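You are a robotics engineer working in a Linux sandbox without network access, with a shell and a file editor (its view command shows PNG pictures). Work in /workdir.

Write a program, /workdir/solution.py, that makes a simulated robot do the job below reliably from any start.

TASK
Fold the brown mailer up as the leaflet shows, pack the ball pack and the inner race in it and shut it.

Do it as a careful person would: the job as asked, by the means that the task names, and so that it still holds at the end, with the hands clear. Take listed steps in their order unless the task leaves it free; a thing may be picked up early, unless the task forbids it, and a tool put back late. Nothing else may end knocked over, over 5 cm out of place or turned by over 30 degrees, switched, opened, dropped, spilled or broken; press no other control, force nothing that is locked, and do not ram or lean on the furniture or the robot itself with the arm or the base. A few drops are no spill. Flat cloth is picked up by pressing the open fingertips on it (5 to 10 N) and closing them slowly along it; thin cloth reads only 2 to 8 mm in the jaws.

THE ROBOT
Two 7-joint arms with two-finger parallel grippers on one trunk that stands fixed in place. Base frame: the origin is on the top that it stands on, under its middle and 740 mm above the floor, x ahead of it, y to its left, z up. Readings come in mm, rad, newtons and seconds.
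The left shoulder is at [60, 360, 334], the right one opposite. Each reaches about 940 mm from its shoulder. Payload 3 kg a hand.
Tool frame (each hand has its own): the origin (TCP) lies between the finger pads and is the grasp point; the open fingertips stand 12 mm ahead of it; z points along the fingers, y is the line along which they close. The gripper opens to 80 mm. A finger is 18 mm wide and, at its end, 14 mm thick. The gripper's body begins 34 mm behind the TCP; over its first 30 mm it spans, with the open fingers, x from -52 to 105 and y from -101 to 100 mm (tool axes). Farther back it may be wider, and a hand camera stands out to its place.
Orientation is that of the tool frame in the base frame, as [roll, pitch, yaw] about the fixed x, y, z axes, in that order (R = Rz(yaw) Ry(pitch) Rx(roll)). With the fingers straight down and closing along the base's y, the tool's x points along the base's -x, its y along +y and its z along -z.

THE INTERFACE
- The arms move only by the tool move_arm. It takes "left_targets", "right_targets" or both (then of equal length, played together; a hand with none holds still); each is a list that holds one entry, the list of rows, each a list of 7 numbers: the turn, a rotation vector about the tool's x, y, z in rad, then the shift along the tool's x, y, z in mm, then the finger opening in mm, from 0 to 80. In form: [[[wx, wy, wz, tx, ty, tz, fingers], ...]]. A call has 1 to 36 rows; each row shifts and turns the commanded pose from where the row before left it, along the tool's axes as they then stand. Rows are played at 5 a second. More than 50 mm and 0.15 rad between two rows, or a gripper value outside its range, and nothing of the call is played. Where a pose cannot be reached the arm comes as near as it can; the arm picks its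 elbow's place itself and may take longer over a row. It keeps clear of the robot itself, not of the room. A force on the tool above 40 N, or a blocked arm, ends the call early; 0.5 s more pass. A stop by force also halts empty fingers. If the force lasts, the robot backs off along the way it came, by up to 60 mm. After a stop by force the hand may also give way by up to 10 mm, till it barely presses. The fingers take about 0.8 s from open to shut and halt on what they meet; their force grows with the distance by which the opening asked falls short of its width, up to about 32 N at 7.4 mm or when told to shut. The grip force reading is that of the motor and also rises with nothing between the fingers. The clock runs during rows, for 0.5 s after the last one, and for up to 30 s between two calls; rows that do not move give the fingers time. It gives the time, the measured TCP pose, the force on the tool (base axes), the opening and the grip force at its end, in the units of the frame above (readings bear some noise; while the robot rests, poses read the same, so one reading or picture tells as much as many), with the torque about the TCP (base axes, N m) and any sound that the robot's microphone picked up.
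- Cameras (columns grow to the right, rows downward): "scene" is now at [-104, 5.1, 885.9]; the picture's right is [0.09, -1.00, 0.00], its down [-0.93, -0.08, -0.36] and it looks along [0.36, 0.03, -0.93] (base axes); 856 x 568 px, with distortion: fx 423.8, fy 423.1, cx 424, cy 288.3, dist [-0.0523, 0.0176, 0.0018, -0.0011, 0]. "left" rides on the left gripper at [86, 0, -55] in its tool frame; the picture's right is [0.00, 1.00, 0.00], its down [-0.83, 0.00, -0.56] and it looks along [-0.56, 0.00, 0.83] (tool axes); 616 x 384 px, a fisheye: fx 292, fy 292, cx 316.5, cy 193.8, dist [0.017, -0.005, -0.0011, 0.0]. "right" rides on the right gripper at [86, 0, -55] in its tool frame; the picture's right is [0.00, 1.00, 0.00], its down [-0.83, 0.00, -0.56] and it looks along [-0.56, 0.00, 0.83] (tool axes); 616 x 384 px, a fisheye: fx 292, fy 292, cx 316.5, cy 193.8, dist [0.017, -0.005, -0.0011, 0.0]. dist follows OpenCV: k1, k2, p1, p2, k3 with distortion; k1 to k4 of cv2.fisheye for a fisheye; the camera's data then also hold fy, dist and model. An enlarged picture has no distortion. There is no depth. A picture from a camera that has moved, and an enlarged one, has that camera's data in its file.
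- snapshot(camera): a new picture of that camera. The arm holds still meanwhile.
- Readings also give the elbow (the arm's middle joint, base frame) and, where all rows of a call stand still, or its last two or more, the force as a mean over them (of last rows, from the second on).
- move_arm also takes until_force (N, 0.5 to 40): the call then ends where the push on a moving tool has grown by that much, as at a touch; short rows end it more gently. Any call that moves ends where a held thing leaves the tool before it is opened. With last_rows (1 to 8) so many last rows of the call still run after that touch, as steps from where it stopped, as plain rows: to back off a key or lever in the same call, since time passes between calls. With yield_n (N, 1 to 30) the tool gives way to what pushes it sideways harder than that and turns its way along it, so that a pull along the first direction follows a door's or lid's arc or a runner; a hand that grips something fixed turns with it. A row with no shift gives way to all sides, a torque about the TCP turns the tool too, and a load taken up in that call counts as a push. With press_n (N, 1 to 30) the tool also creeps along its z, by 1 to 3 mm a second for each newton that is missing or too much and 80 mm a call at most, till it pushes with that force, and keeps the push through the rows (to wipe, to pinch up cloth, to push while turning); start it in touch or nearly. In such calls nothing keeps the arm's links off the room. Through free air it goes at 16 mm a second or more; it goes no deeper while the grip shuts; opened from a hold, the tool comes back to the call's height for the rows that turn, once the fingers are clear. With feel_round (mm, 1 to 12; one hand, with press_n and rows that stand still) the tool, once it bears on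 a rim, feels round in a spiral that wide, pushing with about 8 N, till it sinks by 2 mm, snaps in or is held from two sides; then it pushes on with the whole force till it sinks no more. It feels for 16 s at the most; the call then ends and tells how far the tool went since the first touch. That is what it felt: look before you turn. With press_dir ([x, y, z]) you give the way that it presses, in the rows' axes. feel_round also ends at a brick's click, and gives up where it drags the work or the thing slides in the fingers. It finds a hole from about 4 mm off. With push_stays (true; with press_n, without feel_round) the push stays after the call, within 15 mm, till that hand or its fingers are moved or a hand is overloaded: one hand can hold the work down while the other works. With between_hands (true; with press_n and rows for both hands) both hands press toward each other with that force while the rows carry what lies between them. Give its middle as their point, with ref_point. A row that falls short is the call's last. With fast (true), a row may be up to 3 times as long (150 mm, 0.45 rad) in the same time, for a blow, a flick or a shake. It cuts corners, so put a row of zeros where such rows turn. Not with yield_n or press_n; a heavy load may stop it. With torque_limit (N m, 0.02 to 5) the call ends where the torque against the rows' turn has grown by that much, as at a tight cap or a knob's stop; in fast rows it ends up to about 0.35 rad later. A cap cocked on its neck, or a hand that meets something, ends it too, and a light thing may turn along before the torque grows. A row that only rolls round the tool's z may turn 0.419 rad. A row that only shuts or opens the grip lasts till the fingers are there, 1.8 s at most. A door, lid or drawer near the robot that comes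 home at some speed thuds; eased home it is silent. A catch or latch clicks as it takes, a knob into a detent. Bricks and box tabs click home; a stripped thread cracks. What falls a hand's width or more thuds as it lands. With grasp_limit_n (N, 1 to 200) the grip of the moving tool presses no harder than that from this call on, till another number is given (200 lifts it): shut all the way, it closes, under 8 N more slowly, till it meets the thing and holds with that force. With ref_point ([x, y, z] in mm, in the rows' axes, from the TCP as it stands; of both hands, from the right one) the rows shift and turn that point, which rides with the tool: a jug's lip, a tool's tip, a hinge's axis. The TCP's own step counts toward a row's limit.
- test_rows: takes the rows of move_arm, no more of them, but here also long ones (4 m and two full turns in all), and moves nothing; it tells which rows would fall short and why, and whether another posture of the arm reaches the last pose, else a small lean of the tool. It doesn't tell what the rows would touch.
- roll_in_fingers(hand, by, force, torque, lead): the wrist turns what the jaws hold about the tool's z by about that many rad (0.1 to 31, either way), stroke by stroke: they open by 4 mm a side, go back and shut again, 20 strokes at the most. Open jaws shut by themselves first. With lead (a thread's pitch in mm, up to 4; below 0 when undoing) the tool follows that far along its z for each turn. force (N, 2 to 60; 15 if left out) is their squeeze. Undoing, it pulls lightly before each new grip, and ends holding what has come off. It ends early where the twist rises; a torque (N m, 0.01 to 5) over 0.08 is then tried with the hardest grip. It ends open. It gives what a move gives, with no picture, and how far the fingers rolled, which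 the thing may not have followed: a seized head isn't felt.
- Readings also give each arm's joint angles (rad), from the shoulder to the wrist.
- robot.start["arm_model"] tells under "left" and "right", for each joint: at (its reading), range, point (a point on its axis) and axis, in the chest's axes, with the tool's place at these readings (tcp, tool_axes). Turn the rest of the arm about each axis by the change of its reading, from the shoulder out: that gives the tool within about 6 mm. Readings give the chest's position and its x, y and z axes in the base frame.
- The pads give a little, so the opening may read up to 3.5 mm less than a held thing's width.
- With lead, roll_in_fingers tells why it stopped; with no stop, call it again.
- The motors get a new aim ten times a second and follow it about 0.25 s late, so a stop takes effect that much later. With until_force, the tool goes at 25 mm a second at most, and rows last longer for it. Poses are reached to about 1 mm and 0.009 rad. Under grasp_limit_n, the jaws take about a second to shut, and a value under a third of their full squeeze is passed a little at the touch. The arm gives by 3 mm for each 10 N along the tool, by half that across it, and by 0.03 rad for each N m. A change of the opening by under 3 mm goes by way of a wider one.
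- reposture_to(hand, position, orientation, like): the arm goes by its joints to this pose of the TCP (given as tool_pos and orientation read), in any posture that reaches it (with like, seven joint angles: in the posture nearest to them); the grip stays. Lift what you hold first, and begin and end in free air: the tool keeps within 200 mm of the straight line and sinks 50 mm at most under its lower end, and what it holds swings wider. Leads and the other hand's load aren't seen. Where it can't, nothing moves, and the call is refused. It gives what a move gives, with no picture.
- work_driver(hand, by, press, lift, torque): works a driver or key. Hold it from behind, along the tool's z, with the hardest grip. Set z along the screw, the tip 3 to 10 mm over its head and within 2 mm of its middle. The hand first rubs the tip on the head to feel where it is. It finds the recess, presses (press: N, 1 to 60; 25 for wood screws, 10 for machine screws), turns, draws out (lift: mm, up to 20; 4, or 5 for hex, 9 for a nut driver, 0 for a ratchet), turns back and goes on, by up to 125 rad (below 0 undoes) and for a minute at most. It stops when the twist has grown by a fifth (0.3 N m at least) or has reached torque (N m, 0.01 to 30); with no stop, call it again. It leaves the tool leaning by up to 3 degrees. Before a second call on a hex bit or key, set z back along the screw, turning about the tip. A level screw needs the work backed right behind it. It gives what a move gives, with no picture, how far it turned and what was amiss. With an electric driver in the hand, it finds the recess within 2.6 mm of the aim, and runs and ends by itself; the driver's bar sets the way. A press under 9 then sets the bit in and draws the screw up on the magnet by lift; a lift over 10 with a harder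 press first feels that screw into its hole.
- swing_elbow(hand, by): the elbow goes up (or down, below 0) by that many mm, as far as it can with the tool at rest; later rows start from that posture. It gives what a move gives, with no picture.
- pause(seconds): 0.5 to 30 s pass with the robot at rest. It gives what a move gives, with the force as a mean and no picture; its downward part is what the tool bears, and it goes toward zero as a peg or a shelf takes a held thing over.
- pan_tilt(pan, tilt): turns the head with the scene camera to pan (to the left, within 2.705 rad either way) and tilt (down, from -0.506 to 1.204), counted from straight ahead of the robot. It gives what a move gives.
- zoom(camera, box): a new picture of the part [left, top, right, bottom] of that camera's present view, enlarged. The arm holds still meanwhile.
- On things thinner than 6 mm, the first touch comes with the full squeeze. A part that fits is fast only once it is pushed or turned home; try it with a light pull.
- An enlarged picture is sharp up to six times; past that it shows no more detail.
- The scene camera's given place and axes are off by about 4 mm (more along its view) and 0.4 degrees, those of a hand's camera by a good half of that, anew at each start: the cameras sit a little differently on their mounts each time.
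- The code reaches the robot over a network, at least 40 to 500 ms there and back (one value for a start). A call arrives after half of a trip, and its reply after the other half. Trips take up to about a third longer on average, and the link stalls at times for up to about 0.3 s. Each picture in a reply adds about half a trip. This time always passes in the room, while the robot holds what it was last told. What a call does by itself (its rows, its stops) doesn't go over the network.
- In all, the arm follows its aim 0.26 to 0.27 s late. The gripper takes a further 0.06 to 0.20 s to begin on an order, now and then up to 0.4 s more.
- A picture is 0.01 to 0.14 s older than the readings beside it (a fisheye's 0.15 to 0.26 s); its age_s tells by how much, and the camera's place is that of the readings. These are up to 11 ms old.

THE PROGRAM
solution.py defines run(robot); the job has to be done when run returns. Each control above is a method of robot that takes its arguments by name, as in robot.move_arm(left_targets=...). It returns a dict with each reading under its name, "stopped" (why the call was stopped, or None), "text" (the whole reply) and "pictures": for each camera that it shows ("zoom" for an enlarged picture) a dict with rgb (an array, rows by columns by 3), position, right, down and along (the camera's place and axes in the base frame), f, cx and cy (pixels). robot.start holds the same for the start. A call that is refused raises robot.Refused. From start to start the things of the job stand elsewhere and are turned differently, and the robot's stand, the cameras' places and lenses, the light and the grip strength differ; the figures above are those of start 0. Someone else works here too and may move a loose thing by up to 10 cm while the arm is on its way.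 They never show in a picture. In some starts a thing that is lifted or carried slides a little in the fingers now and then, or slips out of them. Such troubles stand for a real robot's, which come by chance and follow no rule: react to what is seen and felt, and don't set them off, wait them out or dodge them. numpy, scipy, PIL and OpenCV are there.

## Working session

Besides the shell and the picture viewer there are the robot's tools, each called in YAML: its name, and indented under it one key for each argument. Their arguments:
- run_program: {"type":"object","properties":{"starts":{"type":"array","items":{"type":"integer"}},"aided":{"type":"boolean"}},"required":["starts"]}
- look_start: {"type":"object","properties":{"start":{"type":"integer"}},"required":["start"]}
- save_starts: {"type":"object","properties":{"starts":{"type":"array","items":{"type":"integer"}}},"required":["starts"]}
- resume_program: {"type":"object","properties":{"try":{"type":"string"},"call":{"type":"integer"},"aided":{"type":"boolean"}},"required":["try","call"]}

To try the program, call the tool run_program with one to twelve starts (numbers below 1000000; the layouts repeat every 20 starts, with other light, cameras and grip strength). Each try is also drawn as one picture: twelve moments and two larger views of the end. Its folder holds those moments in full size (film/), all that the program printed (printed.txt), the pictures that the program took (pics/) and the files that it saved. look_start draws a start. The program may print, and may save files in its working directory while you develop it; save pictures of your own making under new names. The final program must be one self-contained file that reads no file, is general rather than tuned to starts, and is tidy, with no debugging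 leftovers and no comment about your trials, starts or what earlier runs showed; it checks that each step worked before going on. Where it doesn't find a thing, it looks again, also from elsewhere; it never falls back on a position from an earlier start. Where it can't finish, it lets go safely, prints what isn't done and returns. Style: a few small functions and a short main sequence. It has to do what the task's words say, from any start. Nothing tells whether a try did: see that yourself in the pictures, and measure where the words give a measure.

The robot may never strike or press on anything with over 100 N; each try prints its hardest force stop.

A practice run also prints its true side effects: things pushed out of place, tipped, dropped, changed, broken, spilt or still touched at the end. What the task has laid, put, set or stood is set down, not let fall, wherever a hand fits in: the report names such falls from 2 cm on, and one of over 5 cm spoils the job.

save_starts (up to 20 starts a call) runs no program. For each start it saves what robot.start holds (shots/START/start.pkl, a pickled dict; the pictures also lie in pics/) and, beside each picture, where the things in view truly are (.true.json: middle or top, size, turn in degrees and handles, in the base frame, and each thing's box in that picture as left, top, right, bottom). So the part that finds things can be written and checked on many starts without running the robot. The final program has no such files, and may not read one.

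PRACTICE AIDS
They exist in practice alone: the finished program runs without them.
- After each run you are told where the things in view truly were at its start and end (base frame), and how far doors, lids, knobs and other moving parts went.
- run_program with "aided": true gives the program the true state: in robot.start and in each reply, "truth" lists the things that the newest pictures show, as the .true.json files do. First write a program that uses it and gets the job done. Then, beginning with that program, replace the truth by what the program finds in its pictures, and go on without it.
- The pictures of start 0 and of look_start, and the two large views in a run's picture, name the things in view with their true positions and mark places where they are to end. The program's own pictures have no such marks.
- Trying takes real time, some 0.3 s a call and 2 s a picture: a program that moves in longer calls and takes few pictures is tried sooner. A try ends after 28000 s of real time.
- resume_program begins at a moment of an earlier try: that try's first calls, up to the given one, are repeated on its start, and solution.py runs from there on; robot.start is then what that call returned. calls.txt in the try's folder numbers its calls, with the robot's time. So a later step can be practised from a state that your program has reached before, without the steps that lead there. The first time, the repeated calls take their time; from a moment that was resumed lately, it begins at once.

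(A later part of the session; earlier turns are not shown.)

run_program:
  starts: [11]
  aided: true

```text
start 11: the program ran to its end; ended at 10 s after 5 calls; force stops 0; side effects: none; picture: runs/003_start11/film.png
truly, at the start (base frame, mm): brown mailer middle [220.0, 6.0, 2.0], turned 57.0 degrees; ball pack middle [324.0, 324.0, 10.0], turned -73.0 degrees; brown mailer inside top [217.0, 8.0, 3.0], turned 57.0 degrees; inner race middle [231.0, -346.0, 10.0], turned 41.0 degrees; brown mailer right inner wall middle [329.0, 171.0, 2.0], turned to 0.0 degrees (shut 90.0, open 0.0); brown mailer right wall top middle [309.0, 141.0, 2.0], turned to 0.0 degrees (shut 90.0, open 0.0); brown mailer right front ear middle [356.0, 54.0, 2.0], turned to -0.0 degrees (shut 90.0, open 0.0); brown mailer right outer wall middle [289.0, 111.0, 2.0], turned to -0.0 degrees (shut 90.0, open 0.0); brown mailer right back ear middle [210.0, 150.0, 2.0], turned to 0.0 degrees (shut 90.0, open 0.0)
truly, at the end (base frame, mm): brown mailer middle [220.0, 6.0, 2.0], turned 57.0 degrees; ball pack middle [324.0, 324.0, 10.0], turned -73.0 degrees; brown mailer inside top [217.0, 8.0, 3.0], turned 57.0 degrees; inner race middle [231.0, -346.0, 10.0], turned 41.0 degrees; brown mailer right inner wall middle [329.0, 171.0, 2.0], turned to 0.0 degrees (shut 90.0, open 0.0); brown mailer right wall top middle [309.0, 141.0, 2.0], turned to 0.0 degrees (shut 90.0, open 0.0); brown mailer right front ear middle [356.0, 54.0, 2.0], turned to -0.0 degrees (shut 90.0, open 0.0); brown mailer right outer wall middle [289.0, 111.0, 2.0], turned to -0.0 degrees (shut 90.0, open 0.0); brown mailer right back ear middle [210.0, 150.0, 2.0], turned to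 0.0 degrees (shut 90.0, open 0.0)
truly, parts that move: brown mailer right inner wall turns from 90 (shut) to 0 (open) degrees: 0 at the start, 0 to 0 on the way, 0 at the end; brown mailer right wall top turns from 90 (shut) to 0 (open) degrees: 0 at the start, 0 to 0 on the way, 0 at the end; brown mailer right front ear turns from 90 (shut) to 0 (open) degrees: -0 at the start, -0 to -0 on the way, -0 at the end; brown mailer right outer wall turns from 90 (shut) to 0 (open) degrees: -0 at the start, -0 to -0 on the way, -0 at the end; brown mailer right back ear turns from 90 (shut) to 0 (open) degrees: 0 at the start, 0 to 0 on the way, 0 at the end
back ear', 'centre': [210.0, 150.0, 2.0], 'handles': [[224.0, 165.0, 2.0]], 'moves': 'turns', 'axis': [0.83, -0.55, 0.0], 'pivot': [195.0, 131.0, 2.0], 'now': 0.0, 'shut_open': [90.0, 0.0]}]
2.31 times; it has an f, cx and cy of its own
2.81 times; it has an f, cx and cy of its own
time: 3.1
left_tool_pos: [523.8, 277.7, 275.0]
left_orientation: [-3.141, 0.0, -3.141]
left_force: [0.3, -0.5, 0.5]
left_wrist_torque: [0.02, -0.01, 0.0]
left_finger_gap: 79.9
left_gripper_force: 0.1
left_joint angles: [0.08, -0.157, 0.094, 2.405, 0.019, 0.892, 0.161]
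left_elbow: [91.3, 350.7, 658.5]
right_tool_pos: [571.2, -304.4, 261.2]
right_orientation: [-3.142, 0.0, -3.142]
right_force: [-0.9, -0.5, 0.2]
right_wrist_torque: [-0.02, -0.03, 0.0]
right_finger_gap: 79.8
right_gripper_force: 0.0
right_joint angles: [0.08, -0.012, 0.028, 2.279, 0.0, 0.876, 0.108]
right_elbow: [136.9, -349.5, 649.5]
chest position: [-0.2, -0.1, 333.9]
chest axes: [[1.0, 0.0, 0.0], [0.0, 1.0, 0.0], [0.0, 0.0, 1.0]]
head pan, tilt: [1.571, 1.201] []
time: 5.2
left_tool_pos: [523.8, 277.7, 275.0]
left_orientation: [-3.141, 0.0, -3.141]
left_force: [-0.2, 0.6, 0.5]
left_wrist_torque: [-0.02, 0.0, 0.0]
left_finger_gap: 79.9
left_gripper_force: 0.0
left_joint angles: [0.08, -0.157, 0.094, 2.405, 0.019, 0.892, 0.161]
left_elbow: [91.3, 350.7, 658.5]
right_tool_pos: [571.2, -304.4, 261.2]
right_orientation: [-3.142, 0.0, -3.142]
right_force: [0.2, -0.5, -0.7]
right_wrist_torque: [0.01, 0.03, -0.01]
right_finger_gap: 79.8
right_gripper_force: 0.1
right_joint angles: [0.08, -0.012, 0.028, 2.279, 0.0, 0.876, 0.108]
right_elbow: [136.9, -349.5, 649.5]
chest position: [-0.2, -0.1, 333.9]
chest axes: [[1.0, 0.0, 0.0], [0.0, 1.0, 0.0], [0.0, 0.0, 1.0]]
head pan, tilt: [2.7, 1.201] []
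time: 10.0
left_tool_pos: [523.8, 277.7, 275.0]
left_orientation: [-3.141, 0.0, -3.141]
left_force: [0.1, -0.3, -0.1]
left_wrist_torque: [0.04, 0.03, -0.04]
left_finger_gap: 79.9
left_gripper_force: 0.0
left_joint angles: [0.08, -0.157, 0.094, 2.405, 0.019, 0.892, 0.161]
left_elbow: [91.3, 350.7, 658.5]
right_tool_pos: [571.2, -304.4, 261.2]
right_orientation: [-3.142, 0.0, -3.142]
right_force: [-0.5, 0.1, 0.0]
right_wrist_torque: [0.03, -0.01, 0.02]
right_finger_gap: 79.8
right_gripper_force: 0.0
right_joint angles: [0.08, -0.012, 0.028, 2.279, 0.0, 0.876, 0.108]
right_elbow: [136.9, -349.5, 649.5]
chest position: [-0.2, -0.1, 333.9]
chest axes: [[1.0, 0.0, 0.0], [0.0, 1.0, 0.0], [0.0, 0.0, 1.0]]
head pan, tilt: [-2.702, 1.199] []
```

```bash
cd /workdir; ls -R runs/003_start11; head -c 900 runs/003_start11/printed.txt; cat runs/003_start11/calls.txt
```

```text
runs/003_start11:
calls.txt
film
film.png
pics
printed.txt
solution.py

runs/003_start11/film:
00_0s.png
01_0s.png
02_0s.png
03_5s.png
04_5s.png
05_5s.png
06_5s.png
07_5s.png
08_5s.png
09_10s.png
10_10s.png
11_10s.png

runs/003_start11/pics:
000_left.json
000_left.png
000_right.json
000_right.png
000_scene.json
000_scene.png
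001_zoom.json
001_zoom.png
002_zoom.json
002_zoom.png
/workdir/runs/003_start11 ['.link', 'solution.py', 'printed.txt', 'pics'] 3.13.15 (main, Aug  5 2026, 12:25:43) [GCC 15.3.0] True
['Refused', 'start']
[{'name': 'brown mailer', 'centre': [220.0, 6.0, 2.0], 'size': [186.0, 113.0, 3.0], 'yaw': 57.0, 'tilt': 0, 'foot_top_z': [0.0, 3.0]}, {'name': 'ball pack', 'centre': [324.0, 324.0, 10.0], 'size': [54.0, 38.0, 19.0], 'yaw': -73.0, 'tilt': 0, 'foot_top_z': [0.0, 19.0]}, {'name': 'brown mailer inside', 'top': [217.0, 8.0, 3.0], 'size': [142.0, 86.0], 'yaw': 57.0}, {'name': 'inner race', 'centre': [231.0, -346.0, 10.0], 'size': [45.0, 45.0, 20.0], 'yaw': 41.0, 'tilt': 0, 'foot_top_z': [0.0, 20.0]}, {'name': 'brown mailer right inner wall', 'centre': [329.0, 171.0, 2.0], 'handles': [[342.0, 191.0, 2.0]], 'moves': 'turns', 'axis': [0.83, -0.55, 0.0], 'pivot': [311.0, 144.0, 2.0], 'now': 0.0, 'shut_open': [90.0, 0.0]}, {'name': 'brown mailer rig1 0.2 s zoom
2 0.7 s zoom
3 3.1 s pan_tilt
4 5.2 s pan_tilt
5 10.0 s pan_tilt
```

View /workdir/runs/003_start11/film.png

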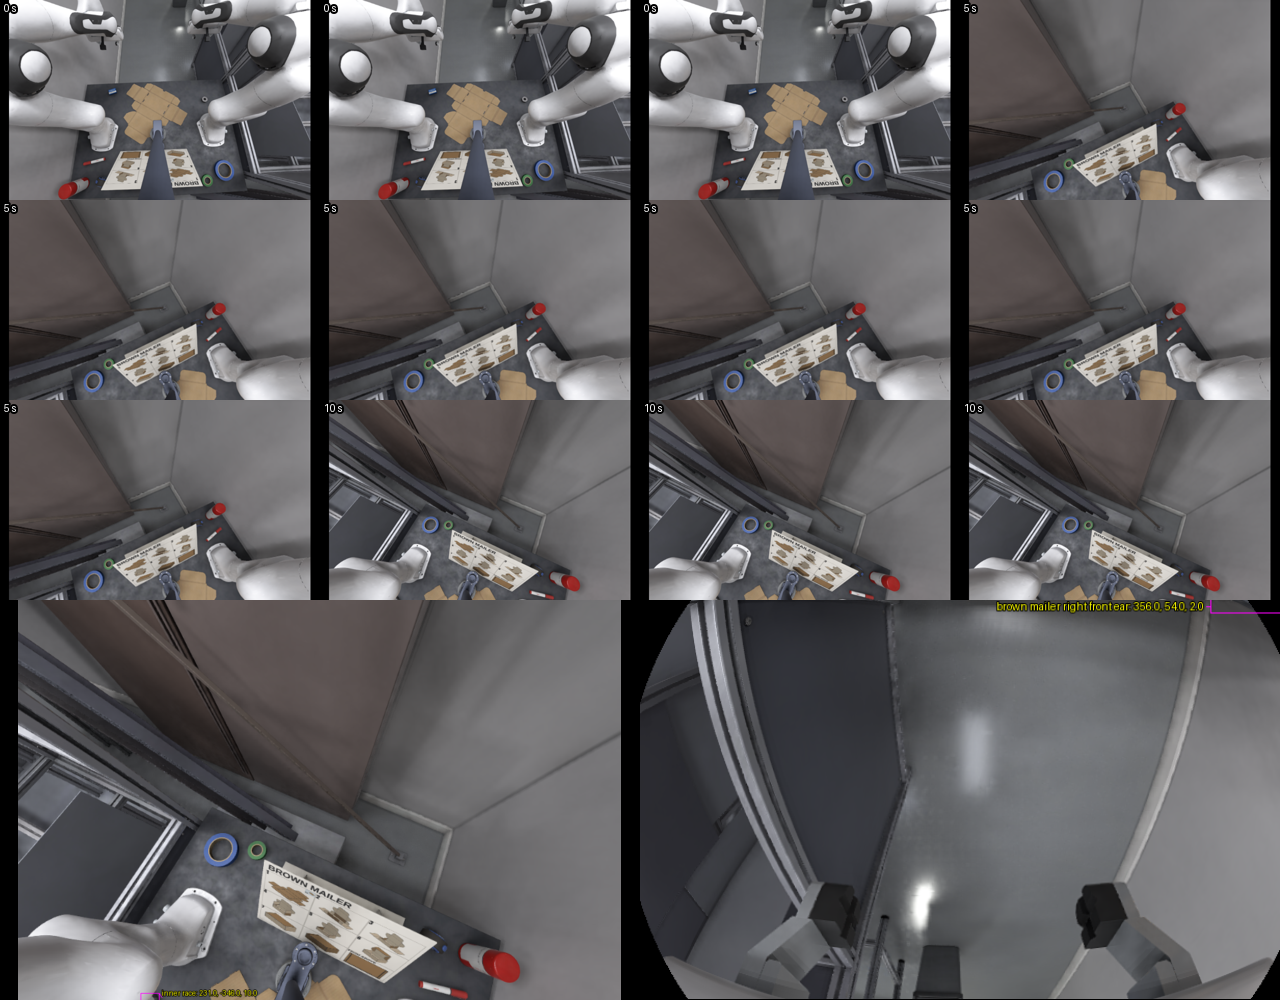

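```bash
cd /workdir; cat > solution.py <<'EOF'
import numpy as np, os, sys
def run(robot):
    r=robot.pan_tilt(pan=-2.7,tilt=1.2)
    robot.snapshot(camera='scene')
    r=robot.zoom(camera='scene', box=[330,360,610,550])
    for b in ([335,370,475,465],[400,400,540,495],[460,440,600,535],[340,420,480,515]):
        r=robot.zoom(camera='scene', box=b)
    r=robot.pan_tilt(pan=0,tilt=1.2)
    robot.snapshot(camera='scene')
    r=robot.zoom(camera='scene', box=[260,410,420,545])
    r=robot.zoom(camera='scene', box=[420,410,580,545])
EOF
```

```text
(no output)
```

run_program:
  starts: [11]

```text
start 11: the program ran to its end; ended at 10 s after 11 calls; force stops 0; side effects: none; picture: runs/004_start11/film.png
truly, at the start (base frame, mm): brown mailer middle [220.0, 6.0, 2.0], turned 57.0 degrees; ball pack middle [324.0, 324.0, 10.0], turned -73.0 degrees; brown mailer inside top [217.0, 8.0, 3.0], turned 57.0 degrees; inner race middle [231.0, -346.0, 10.0], turned 41.0 degrees; brown mailer right inner wall middle [329.0, 171.0, 2.0], turned to 0.0 degrees (shut 90.0, open 0.0); brown mailer right wall top middle [309.0, 141.0, 2.0], turned to 0.0 degrees (shut 90.0, open 0.0); brown mailer right front ear middle [356.0, 54.0, 2.0], turned to -0.0 degrees (shut 90.0, open 0.0); brown mailer right outer wall middle [289.0, 111.0, 2.0], turned to -0.0 degrees (shut 90.0, open 0.0); brown mailer right back ear middle [210.0, 150.0, 2.0], turned to 0.0 degrees (shut 90.0, open 0.0)
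truly, at the end (base frame, mm): brown mailer middle [220.0, 6.0, 2.0], turned 57.0 degrees; ball pack middle [324.0, 324.0, 10.0], turned -73.0 degrees; brown mailer inside top [217.0, 8.0, 3.0], turned 57.0 degrees; inner race middle [231.0, -346.0, 10.0], turned 41.0 degrees; brown mailer right inner wall middle [329.0, 171.0, 2.0], turned to 0.0 degrees (shut 90.0, open 0.0); brown mailer right wall top middle [309.0, 141.0, 2.0], turned to 0.0 degrees (shut 90.0, open 0.0); brown mailer right front ear middle [356.0, 54.0, 2.0], turned to -0.0 degrees (shut 90.0, open 0.0); brown mailer right outer wall middle [289.0, 111.0, 2.0], turned to -0.0 degrees (shut 90.0, open 0.0); brown mailer right back ear middle [210.0, 150.0, 2.0], turned to 0.0 degrees (shut 90.0, open 0.0)
truly, parts that move: brown mailer right inner wall turns from 90 (shut) to 0 (open) degrees: 0 at the start, 0 to 0 on the way, 0 at the end; brown mailer right wall top turns from 90 (shut) to 0 (open) degrees: 0 at the start, 0 to 0 on the way, 0 at the end; brown mailer right front ear turns from 90 (shut) to 0 (open) degrees: -0 at the start, -0 to -0 on the way, -0 at the end; brown mailer right outer wall turns from 90 (shut) to 0 (open) degrees: -0 at the start, -0 to -0 on the way, -0 at the end; brown mailer right back ear turns from 90 (shut) to 0 (open) degrees: 0 at the start, 0 to 0 on the way, 0 at the end
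```

```bash
cd /workdir; ls runs/004_start11/pics/*.png; python3 -c "
from PIL import Image
import glob
fs=sorted(glob.glob('runs/004_start11/pics/*zoom.png'))
for f in fs: print(f,Image.open(f).size)
"
```

```text
runs/004_start11/pics/000_left.png
runs/004_start11/pics/000_right.png
runs/004_start11/pics/000_scene.png
runs/004_start11/pics/002_scene.png
runs/004_start11/pics/003_zoom.png
runs/004_start11/pics/004_zoom.png
runs/004_start11/pics/005_zoom.png
runs/004_start11/pics/006_zoom.png
runs/004_start11/pics/007_zoom.png
runs/004_start11/pics/010_scene.png
runs/004_start11/pics/011_zoom.png
runs/004_start11/pics/012_zoom.png
runs/004_start11/pics/003_zoom.png (856, 569)
runs/004_start11/pics/004_zoom.png (856, 569)
runs/004_start11/pics/005_zoom.png (856, 569)
runs/004_start11/pics/006_zoom.png (856, 569)
runs/004_start11/pics/007_zoom.png (856, 569)
runs/004_start11/pics/011_zoom.png (856, 569)
runs/004_start11/pics/012_zoom.png (856, 569)
```

View /workdir/runs/004_start11/pics/003_zoom.png

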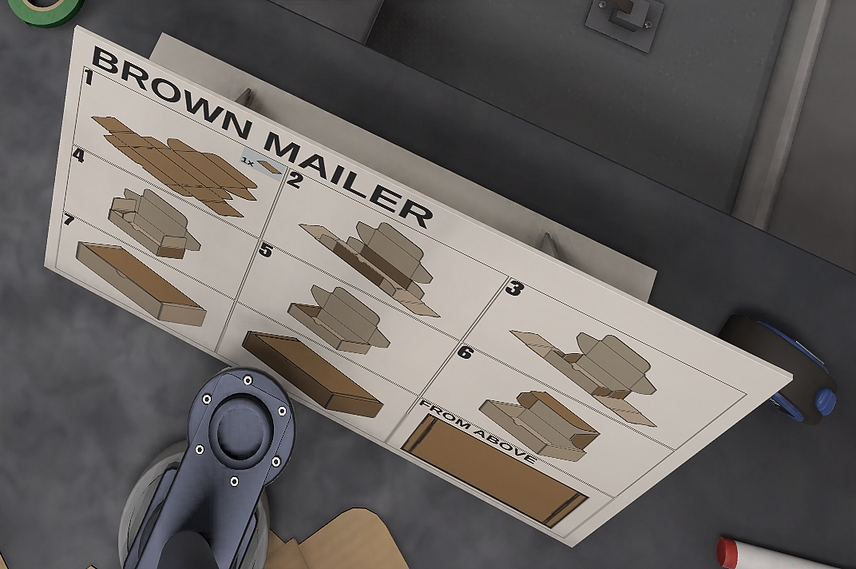

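View /workdir/runs/004_start11/pics/005_zoom.png

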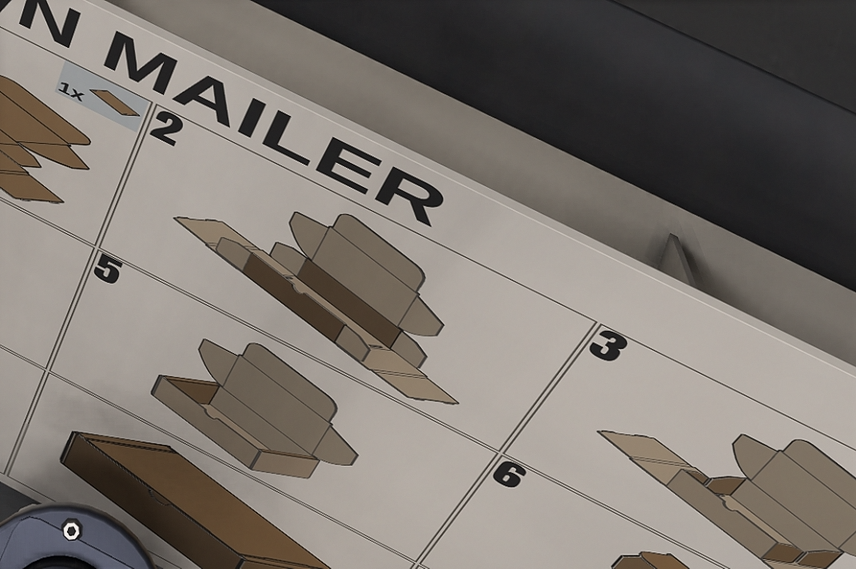

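```bash
cd /workdir; cat runs/004_start11/pics/003_zoom.json; echo; cat runs/004_start11/pics/011_zoom.json; cat > /tmp/rect.py <<'EOF'
import cv2, json, numpy as np
D='runs/004_start11/pics/'
def cam(n):
    j=json.load(open(D+n+'.json')); j['img']=cv2.imread(D+n+'.png'); return j
c=cam('003_zoom')
def ray(c,u,v): return np.array(c['along'])+np.array(c['right'])*(u-c['cx'])/c['f']+np.array(c['down'])*(v-c['cy'])/c['f']
rs=[ray(c,*p) for p in [(77,25),(793,375),(573,545),(44,265)]]
# parallelogram: t0 r0 + t2 r2 = t1 r1 + t3 r3
A=np.array([rs[0],-rs[1],rs[2],-rs[3]]).T
t=np.linalg.svd(A)[2][-1]; t*=np.sign(t[0])
P=np.array(c['position'])
s=(5-P[2])/(t[3]*rs[3][2]); Q=[P+s*ti*r for ti,r in zip(t,rs)]
print(np.round(Q)); w=np.linalg.norm(Q[1]-Q[0]);h=np.linalg.norm(Q[3]-Q[0]);print(w,h)
S=4;W,H=int(w*S),int(h*S)
uu,vv=np.meshgrid(np.linspace(0,1,W),np.linspace(0,1,H))
X=Q[0]+uu[...,None]*(Q[1]-Q[0])+vv[...,None]*(Q[3]-Q[0])
out=np.zeros((H,W,3),np.uint8)
for n in ['003_zoom','004_zoom','005_zoom','006_zoom','007_zoom']:
    c=cam(n); d=X-np.array(c['position']); z=d@np.array(c['along'])
    u=(d@np.array(c['right'])/z*c['f']+c['cx']).astype(np.float32); v=(d@np.array(c['down'])/z*c['f']+c['cy']).astype(np.float32)
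    m=(u>0)&(u<855)&(v>0)&(v<568)
    out[m]=cv2.remap(c['img'],u,v,cv2.INTER_CUBIC)[m]
cv2.imwrite('pics/leaflet.png',out)
EOF
python3 /tmp/rect.py
```

```text
{"position": [-211.1, -24.0, 886.0], "right": [-0.4263, 0.9046, 0.0], "down": [0.843, 0.3972, -0.3628], "along": [-0.3282, -0.1546, -0.9319], "f": 1066.8, "cx": 289.7, "cy": -207.2, "age_s": 0.047}
{"position": [-103.6, -0.0, 886.0], "right": [-0.0011, -1.0, 0.0], "down": [-0.9318, 0.001, -0.3631], "along": [0.3631, -0.0004, -0.9318], "f": 1496.2, "cx": 774.7, "cy": -494.2, "age_s": 0.049}[[-248. -177.  264.]
 [-249.  246.  261.]
 [ -97.  248.    2.]
 [ -96. -175.    5.]]
423.067351179522 300.72863973741056
```

View /workdir/pics/leaflet.png

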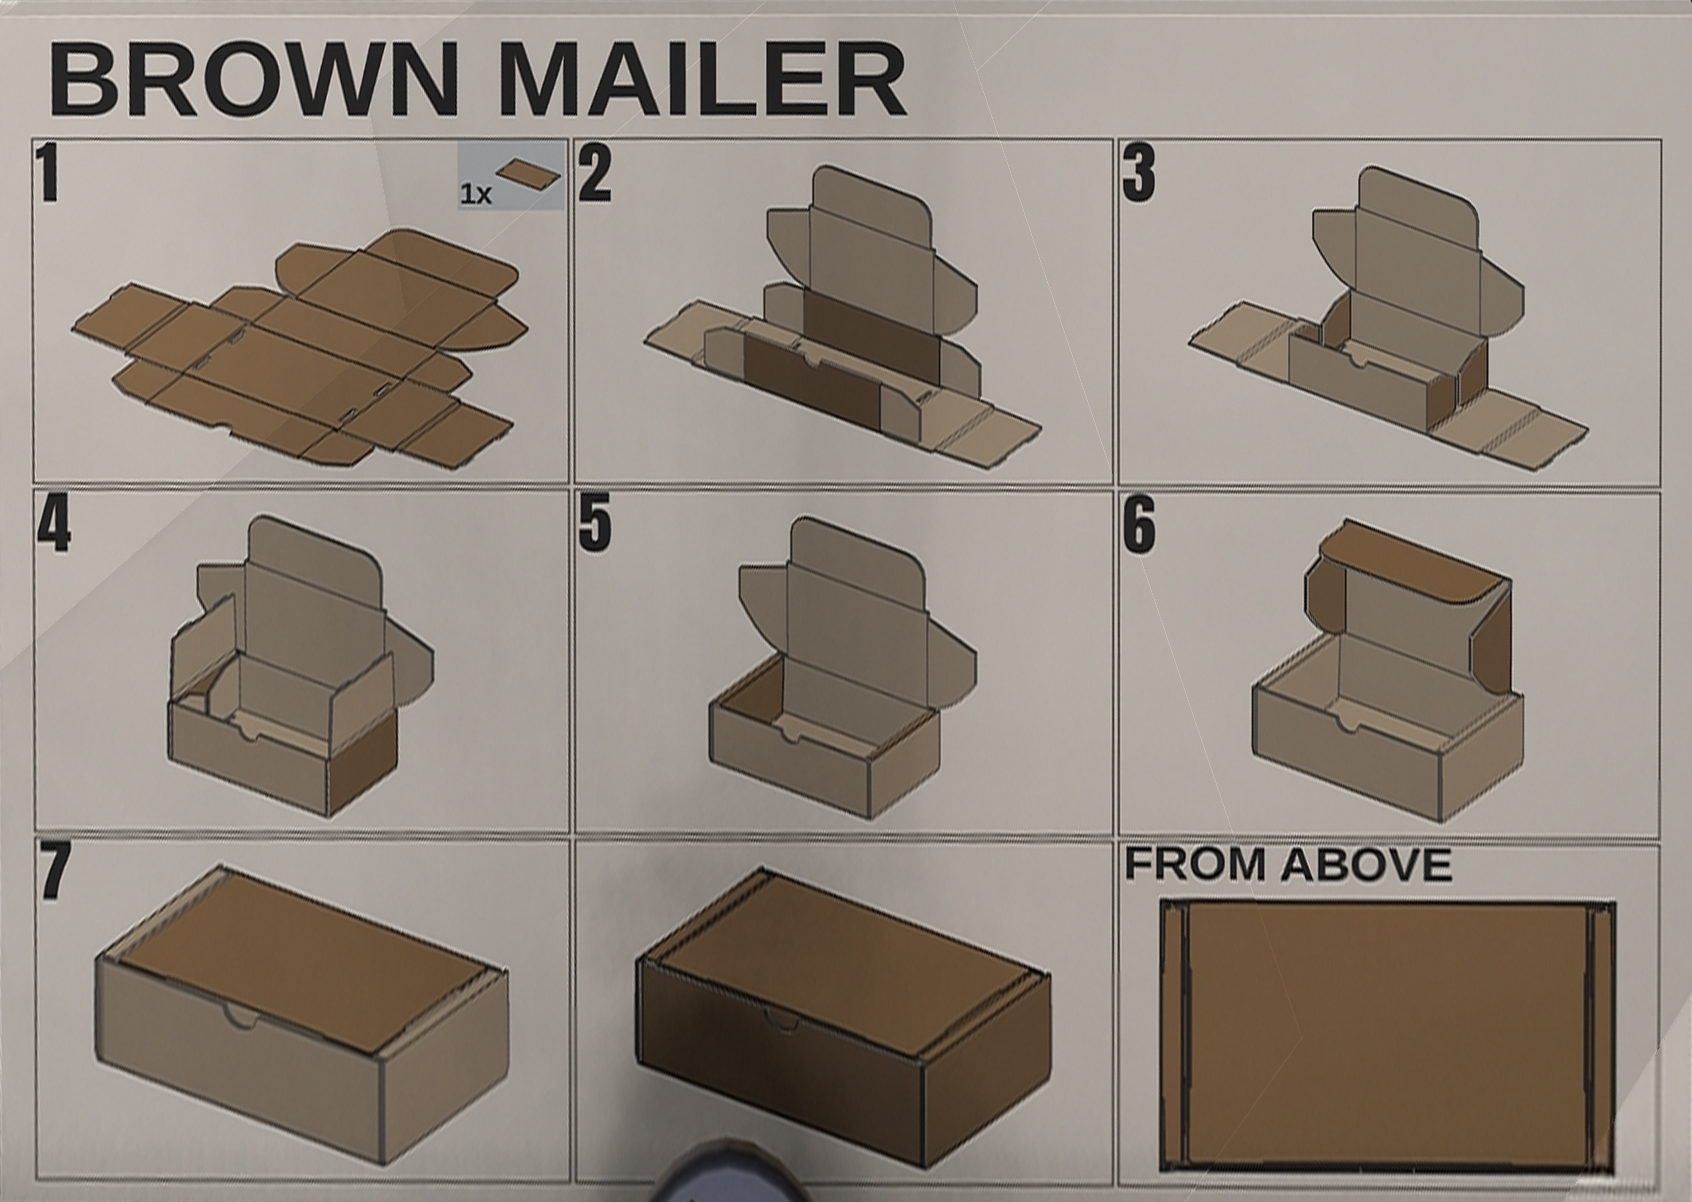

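```bash
mkdir -p /workdir/dev; cd /workdir; cat > dev/lib.py <<'EOF'
import numpy as np, json, pickle, cv2
from scipy.spatial.transform import Rotation as Rot, Slerp
np.set_printoptions(precision=1, suppress=True, linewidth=160)
A=np.array
def unit(v):
    v=A(v,float); return v/np.linalg.norm(v)
def frame(z,y=None,x=None):
    z=unit(z)
    if y is not None:
        y=A(y,float); y=unit(y-z*(y@z)); x=np.cross(y,z)
    else:
        x=A(x,float); x=unit(x-z*(x@z)); y=np.cross(z,x)
    return np.column_stack([x,y,z])
def rot(axis,deg): return Rot.from_rotvec(unit(axis)*np.radians(deg)).as_matrix()
DOWN=frame([0,0,-1],[0,1,0])
HANDS=('left','right')
class Bot:
    def __init__(s,robot):
        s.robot=robot; s.r=robot.start; s.cmd={}; s.gap={}
        for h in HANDS:
            s.cmd[h]=s.pose(h); s.gap[h]=float(np.clip(s.r[h+'_finger_gap'],0,80))
    def pose(s,h): return A(s.r[h+'_tool_pos'],float), Rot.from_euler('xyz',s.r[h+'_orientation']).as_matrix()
    def force(s,h): return A(s.r[h+'_force'])
    def rows(s,h,poses,gaps):
        p,R=s.cmd[h]; out=[]
        for (q,Q),g in zip(poses,gaps):
            out.append([*Rot.from_matrix(R.T@Q).as_rotvec(),*(R.T@(q-p)),float(g)]); p,R=q,Q
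        return [[float(v) for v in r] for r in out]
    def line(s,h,p,R=None,step=40,turn=0.13,n=None,start=None):
        p0,R0=start or s.cmd[h]; p=A(p,float); R=R0 if R is None else R
        w=Rot.from_matrix(R0.T@R).as_rotvec()
        n=n or max(1,int(np.ceil(max(np.linalg.norm(p-p0)/step,np.linalg.norm(w)/turn))))
        return [(p0+(p-p0)*k/n,R0@Rot.from_rotvec(w*k/n).as_matrix()) for k in range(1,n+1)]
    def play(s,paths,gaps=None,**kw):
        gaps=gaps or {}
        n=max(len(v) for v in paths.values())
        for k in range(0,n,36):
            args={}
            for h,P in paths.items():
                P=list(P)+[P[-1]]*(n-len(P))
                g=gaps.get(h,s.gap[h]); g=list(g)+[g[-1]]*(n-len(g)) if np.ndim(g) else [g]*n
                args[h+'_targets']=[s.rows(h,P[k:k+36],g[k:k+36])]
                s.cmd[h]=P[k:k+36][-1]; s.gap[h]=g[k:k+36][-1]
            s.r=s.robot.move_arm(**args,**kw)
            if s.r['stopped']:
                print('STOPPED',s.r['stopped'])
                for h in paths: s.cmd[h]=s.pose(h)
                break
        return s.r
    def go(s,h,p,R=None,gap=None,step=40,turn=0.13,**kw):
        return s.play({h:s.line(h,p,R,step,turn)},{} if gap is None else {h:gap},**kw)
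    def show(s,tag=''):
        for h in HANDS:
            p,R=s.pose(h); q,Q=s.cmd[h]
            print(tag,h,p,'err',p-q,'%.1f'%np.degrees(Rot.from_matrix(R.T@Q).magnitude()),'F',s.force(h),'gap',s.r[h+'_finger_gap'],'q',np.round(s.r[h+'_joint angles'],2).tolist())
def project(c,X):
    d=A(X,float)-A(c['position']); x,y,z=d@A(c['right']),d@A(c['down']),d@A(c['along'])
    k=c.get('dist'); fy=c.get('fy',c['f'])
    if c.get('model')=='fisheye':
        r=np.hypot(x,y)+1e-9; t=np.arctan2(r,z); td=t*(1+k[0]*t**2+k[1]*t**4+k[2]*t**6+k[3]*t**8); u,v=x/r*td,y/r*td
    else:
        u,v=x/z,y/z
        if k is not None:
            r2=u*u+v*v; m=1+k[0]*r2+k[1]*r2**2+k[4]*r2**3
            u,v=u*m+2*k[2]*u*v+k[3]*(r2+2*u*u), v*m+k[2]*(r2+2*v*v)+2*k[3]*u*v
    return np.stack([u*c['f']+c['cx'],v*fy+c['cy']],-1)
def ray(c,uv):
    uv=A(uv,float); K=A([[c['f'],0,c['cx']],[0,c.get('fy',c['f']),c['cy']],[0,0,1]]); P=uv.reshape(-1,1,2)
    if c.get('model')=='fisheye': n=cv2.fisheye.undistortPoints(P,K,A(c['dist'],float))
    else: n=cv2.undistortPoints(P,K,A(c.get('dist',np.zeros(5)),float))
    n=n.reshape(uv.shape); return n[...,:1]*A(c['right'])+n[...,1:]*A(c['down'])+A(c['along'])
def onplane(c,uv,z):
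    d=ray(c,uv); P=A(c['position']); return P+d*((z-P[2])/d[...,2:])
def load(path):
    j=json.load(open(path+'.json')); j['rgb']=cv2.imread(path+'.png')[...,::-1].copy(); return j
def save(name,rgb): cv2.imwrite(name,np.ascontiguousarray(rgb[...,::-1]))
EOF
cat > solution.py <<'EOF'
import sys; sys.path.insert(0,'/workdir/dev')
from lib import *
def run(robot):
    b=Bot(robot); T={}
    def snap(c):
        r=robot.snapshot(camera=c)
        for t in r.get('truth',[]): T[t['name']]=t
    robot.zoom(camera='scene',box=[300,290,550,530])
    r=b.go('left',[330,60,300],DOWN); print(r['text'], list(r['pictures'])); b.show()
    snap('left')
    b.go('left',[330,10,200],DOWN); snap('left'); b.show()
    robot.zoom(camera='left',box=[100,0,530,270])
    R=rot([0,1,0],34)@DOWN
    b.go('left',[240,10,250],R); snap('left'); b.show()
    robot.zoom(camera='left',box=[100,30,530,300])
    R=rot([0,1,0],60)@DOWN
    b.go('left',[300,10,200],R); snap('left'); b.show()
    snap('right')
    for n,t in T.items(): print(t)
EOF
```

```text
(no output)
```

run_program:
  starts: [10]
  aided: true

```text
start 10: the program ran to its end; ended at 10 s after 12 calls; force stops 0; side effects: none; picture: runs/005_start10/film.png
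truly, at the start (base frame, mm): brown mailer middle [232.0, 9.0, 2.0], turned 88.0 degrees; ball pack middle [139.0, 246.0, 10.0], turned -54.0 degrees; brown mailer inside top [228.0, 9.0, 3.0], turned 88.0 degrees; inner race middle [69.0, -221.0, 10.0], turned -97.0 degrees; brown mailer right front ear middle [323.0, 121.0, 2.0], turned to -0.0 degrees (shut 90.0, open 0.0); brown mailer left front ear middle [316.0, -108.0, 2.0], turned to -0.0 degrees (shut 90.0, open 0.0); brown mailer right inner wall middle [237.0, 206.0, 2.0], turned to 0.0 degrees (shut 90.0, open 0.0); brown mailer right wall top middle [236.0, 171.0, 2.0], turned to 0.0 degrees (shut 90.0, open 0.0); brown mailer right outer wall middle [235.0, 135.0, 2.0], turned to -0.0 degrees (shut 90.0, open 0.0); brown mailer front wall middle [320.0, 6.0, 2.0], turned to 0.0 degrees (shut 90.0, open 0.0)
truly, at the end (base frame, mm): brown mailer middle [232.0, 9.0, 2.0], turned 88.0 degrees; ball pack middle [139.0, 246.0, 10.0], turned -54.0 degrees; brown mailer inside top [228.0, 9.0, 3.0], turned 88.0 degrees; inner race middle [69.0, -221.0, 10.0], turned -97.0 degrees; brown mailer front wall middle [320.0, 6.0, 2.0], turned to 0.0 degrees (shut 90.0, open 0.0); brown mailer right front ear middle [323.0, 121.0, 2.0], turned to -0.0 degrees (shut 90.0, open 0.0); brown mailer left front ear middle [316.0, -108.0, 2.0], turned to -0.0 degrees (shut 90.0, open 0.0); brown mailer right outer wall middle [235.0, 135.0, 2.0], turned to -0.0 degrees (shut 90.0, open 0.0); brown mailer left outer wall middle [228.0, -117.0, 2.0], turned to -0.0 degrees (shut 90.0, open 0.0); brown mailer back wall middle [143.0, 11.0, 2.0], turned to -0.0 degrees (shut 90.0, open 0.0); brown mailer right wall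 top middle [236.0, 171.0, 2.0], turned to 0.0 degrees (shut 90.0, open 0.0); brown mailer left wall top middle [227.0, -153.0, 2.0], turned to 0.0 degrees (shut 90.0, open 0.0); brown mailer right back ear middle [147.0, 126.0, 2.0], turned to 0.0 degrees (shut 90.0, open 0.0); brown mailer left back ear middle [141.0, -104.0, 2.0], turned to 0.0 degrees (shut 90.0, open 0.0); brown mailer right inner wall middle [237.0, 206.0, 2.0], turned to 0.0 degrees (shut 90.0, open 0.0); brown mailer left inner wall middle [226.0, -188.0, 2.0], turned to 0.0 degrees (shut 90.0, open 0.0)
truly, parts that move: brown mailer right front ear turns from 90 (shut) to 0 (open) degrees: -0 at the start, -0 to -0 on the way, -0 at the end; brown mailer left front ear turns from 90 (shut) to 0 (open) degrees: -0 at the start, -0 to -0 on the way, -0 at the end; brown mailer right inner wall turns from 90 (shut) to 0 (open) degrees: 0 at the start, 0 to 0 on the way, 0 at the end; brown mailer right wall top turns from 90 (shut) to 0 (open) degrees: 0 at the start, 0 to 0 on the way, 0 at the end; brown mailer right outer wall turns from 90 (shut) to 0 (open) degrees: -0 at the start, -0 to -0 on the way, -0 at the end; brown mailer front wall turns from 90 (shut) to 0 (open) degrees: 0 at the start, 0 to 0 on the way, 0 at the end; brown mailer back wall turns from 90 (shut) to 0 (open) degrees: -0 at the start, -0 to -0 on the way, -0 at the end; brown mailer right back ear turns from 90 (shut) to 0 (open) degrees: 0 at the start, 0 to 0 on the way, 0 at the end
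is': [-0.03, -1.0, 0.0], 'pivot': [288.0, 7.0, 2.0], 'now': 0.0, 'shut_open': [90.0, 0.0]}
{'name': 'brown mailer right front ear', 'centre': [323.0, 121.0, 2.0], 'handles': [[319.0, 141.0, 2.0]], 'moves': 'turns', 'axis': [1.0, -0.03, 0.0], 'pivot': [324.0, 96.0, 2.0], 'now': -0.0, 'shut_open': [90.0, 0.0]}
{'name': 'brown mailer right outer wall', 'centre': [235.0, 135.0, 2.0], 'moves': 'turns', 'axis': [1.0, -0.03, 0.0], 'pivot': [234.0, 102.0, 2.0], 'now': -0.0, 'shut_open': [90.0, 0.0]}
{'name': 'brown mailer right wall top', 'centre': [236.0, 171.0, 2.0], 'moves': 'turns', 'axis': [1.0, -0.03, 0.0], 'pivot': [236.0, 167.0, 2.0], 'now': 0.0, 'shut_open': [90.0, 0.0]}
{'name': 'brown mailer left front ear', 'centre': [316.0, -108.0, 2.0], 'handles': [[312.0, -128.0, 2.0]], 'moves': 'turns', 'axis': [-1.0, 0.03, 0.0], 'pivot': [319.0, -83.0, 2.0], 'now': -0.0, 'shut_open': [90.0, 0.0]}
{'name': 'brown mailer right inner wall', 'centre': [237.0, 206.0, 2.0], 'handles': [[238.0, 230.0, 2.0]], 'moves': 'turns', 'axis': [1.0, -0.03, 0.0], 'pivot': [236.0, 174.0, 2.0], 'now': 0.0, 'shut_open': [90.0, 0.0]}
{'name': 'brown mailer back wall', 'centre': [143.0, 11.0, 2.0], 'moves': 'turns', 'axis': [0.03, 1.0, 0.0], 'pivot': [175.0, 11.0, 2.0], 'now': -0.0, 'shut_open': [90.0, 0.0]}
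{'name': 'brown mailer right back ear', 'centre': [147.0, 126.0, 2.0], 'handles': [[152.0, 146.0, 2.0]], 'moves': 'turns', 'axis': [1.0, -0.03, 0.0], 'pivot': [145.0, 101.0, 2.0], 'now': 0.0, 'shut_open': [90.0, 0.0]}
{'name': 'brown mailer left outer wall', 'centre': [228.0, -117.0, 2.0], 'moves': 'turns', 'axis': [-1.0, 0.03, 0.0], 'pivot': [229.0, -84.0, 2.0], 'now': -0.0, 'shut_open': [90.0, 0.0]}
{'name': 'brown mailer left wall top', 'centre': [227.0, -153.0, 2.0], 'moves': 'turns', 'axis': [-1.0, 0.03, 0.0], 'pivot': [227.0, -149.0, 2.0], 'now': 0.0, 'shut_open': [90.0, 0.0]}
{'name': 'brown mailer left back ear', 'centre': [141.0, -104.0, 2.0], 'handles': [[144.0, -123.0, 2.0]], 'moves': 'turns', 'axis': [-1.0, 0.03, 0.0], 'pivot': [140.0, -78.0, 2.0], 'now': 0.0, 'shut_open': [90.0, 0.0]}
{'name': 'brown mailer left inner wall', 'centre': [226.0, -188.0, 2.0], 'handles': [[226.0, -212.0, 2.0]], 'moves': 'turns', 'axis': [-1.0, 0.03, 0.0], 'pivot': [227.0, -156.0, 2.0], 'now': 0.0, 'shut_open': [90.0, 0.0]}
{'name': 'brown mailer lid', 'centre': [55.0, 14.0, 2.0], 'moves': 'turns', 'axis': [0.03, 1.0, 0.0], 'pivot': [110.0, 12.0, 2.0], 'now': -0.0, 'shut_open': [90.0, 0.0]}
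```

```bash
cd /workdir; cd runs/005_start10; grep -v "^{" printed.txt | cut -c1-250; grep "^{" printed.txt | tail -4; ls pics/*.png; python3 -c "
from PIL import Image
import glob
fs=sorted(glob.glob('pics/0*.png'))[3:]
W=Image.new('RGB',(616*3,384*3))
for j,f in enumerate(fs): W.paste(Image.open(f).resize((616,384)),((j%3)*616,(j//3)*384))
W.save('/workdir/pics/m.png')"
```

```text
time: 2.8
left_tool_pos: [328.5, 59.6, 299.0]
left_orientation: [3.14, 0.0, -3.141]
left_force: [-0.6, -0.5, 0.4]
left_wrist_torque: [-0.02, 0.0, 0.01]
left_finger_gap: 79.8
left_gripper_force: 0.1
left_joint angles: [0.379, -0.443, 0.449, 2.574, 0.223, 0.984, 0.663]
left_elbow: [-18.1, 353.2, 651.1]
right_tool_pos: [586.6, -177.7, 272.9]
right_orientation: [3.142, 0.0, -3.142]
right_force: [-0.5, -0.3, 0.0]
right_wrist_torque: [0.02, -0.02, -0.02]
right_finger_gap: 79.8
right_gripper_force: 0.1
right_joint angles: [0.251, 0.093, 0.084, 2.114, -0.009, 0.935, 0.34]
right_elbow: [166.6, -323.2, 642.2]
left joints allow a turn about the tool's z of: [5.236, -1.92]
chest position: [0.0, 0.0, 333.8]
chest axes: [[1.0, 0.0, 0.0], [0.0, 1.0, 0.0], [0.0, 0.0, 1.0]]
head pan, tilt: [0.03, 1.042] []
 left [328.5  59.6 299. ] err [-1.5 -0.4 -1. ] 0.1 F [-0.6 -0.5  0.4] gap 79.8 q [0.38, -0.44, 0.45, 2.57, 0.22, 0.98, 0.66]
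 right [ 586.6 -177.7  272.9] err [-0.1  0.  -0.1] 0.0 F [-0.5 -0.3  0. ] gap 79.8 q [0.25, 0.09, 0.08, 2.11, -0.01, 0.94, 0.34]
 left [329.2   9.6 200.5] err [-0.8 -0.4  0.5] 0.2 F [0.8 1.1 0.5] gap 79.8 q [0.34, -0.12, 0.58, 2.57, 0.1, 0.68, 0.84]
 right [ 586.7 -177.8  272.9] err [ 0.  -0.1 -0.1] 0.0 F [0.2 0.5 0.3] gap 79.8 q [0.25, 0.09, 0.08, 2.11, -0.01, 0.94, 0.34]
 left [239.5   9.2 252.9] err [-0.5 -0.8  2.9] 0.3 F [-1.  -0.2 -0.7] gap 79.8 q [0.4, -0.16, 0.48, 2.43, 0.53, 1.3, 0.6]
 right [ 586.6 -177.6  272.9] err [-0.1  0.1 -0.1] 0.0 F [ 0.8 -0.2 -0.8] gap 79.8 q [0.25, 0.09, 0.08, 2.11, -0.01, 0.94, 0.34]
 left [300.    9.3 201.4] err [ 0.  -0.7  1.4] 0.2 F [-0.2  0.3 -0.2] gap 79.8 q [0.32, 0.34, 0.39, 2.11, 0.5, 1.58, 0.51]
 right [ 586.7 -177.8  273. ] err [ 0.  -0.1  0. ] 0.0 F [-0.1 -0.6  0. ] gap 79.8 q [0.25, 0.09, 0.08, 2.11, -0.01, 0.94, 0.34]
{'name': 'brown mailer left wall top', 'centre': [227.0, -153.0, 2.0], 'moves': 'turns', 'axis': [-1.0, 0.03, 0.0], 'pivot': [227.0, -149.0, 2.0], 'now': 0.0, 'shut_open': [90.0, 0.0]}
{'name': 'brown mailer left back ear', 'centre': [141.0, -104.0, 2.0], 'handles': [[144.0, -123.0, 2.0]], 'moves': 'turns', 'axis': [-1.0, 0.03, 0.0], 'pivot': [140.0, -78.0, 2.0], 'now': 0.0, 'shut_open': [90.0, 0.0]}
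{'name': 'brown mailer left inner wall', 'centre': [226.0, -188.0, 2.0], 'handles': [[226.0, -212.0, 2.0]], 'moves': 'turns', 'axis': [-1.0, 0.03, 0.0], 'pivot': [227.0, -156.0, 2.0], 'now': 0.0, 'shut_open': [90.0, 0.0]}
{'name': 'brown mailer lid', 'centre': [55.0, 14.0, 2.0], 'moves': 'turns', 'axis': [0.03, 1.0, 0.0], 'pivot': [110.0, 12.0, 2.0], 'now': -0.0, 'shut_open': [90.0, 0.0]}
pics/000_left.png
pics/000_right.png
pics/000_scene.png
pics/001_zoom.png
pics/003_left.png
pics/005_left.png
pics/006_zoom.png
pics/009_left.png
pics/010_zoom.png
pics/012_left.png
pics/013_right.png
```

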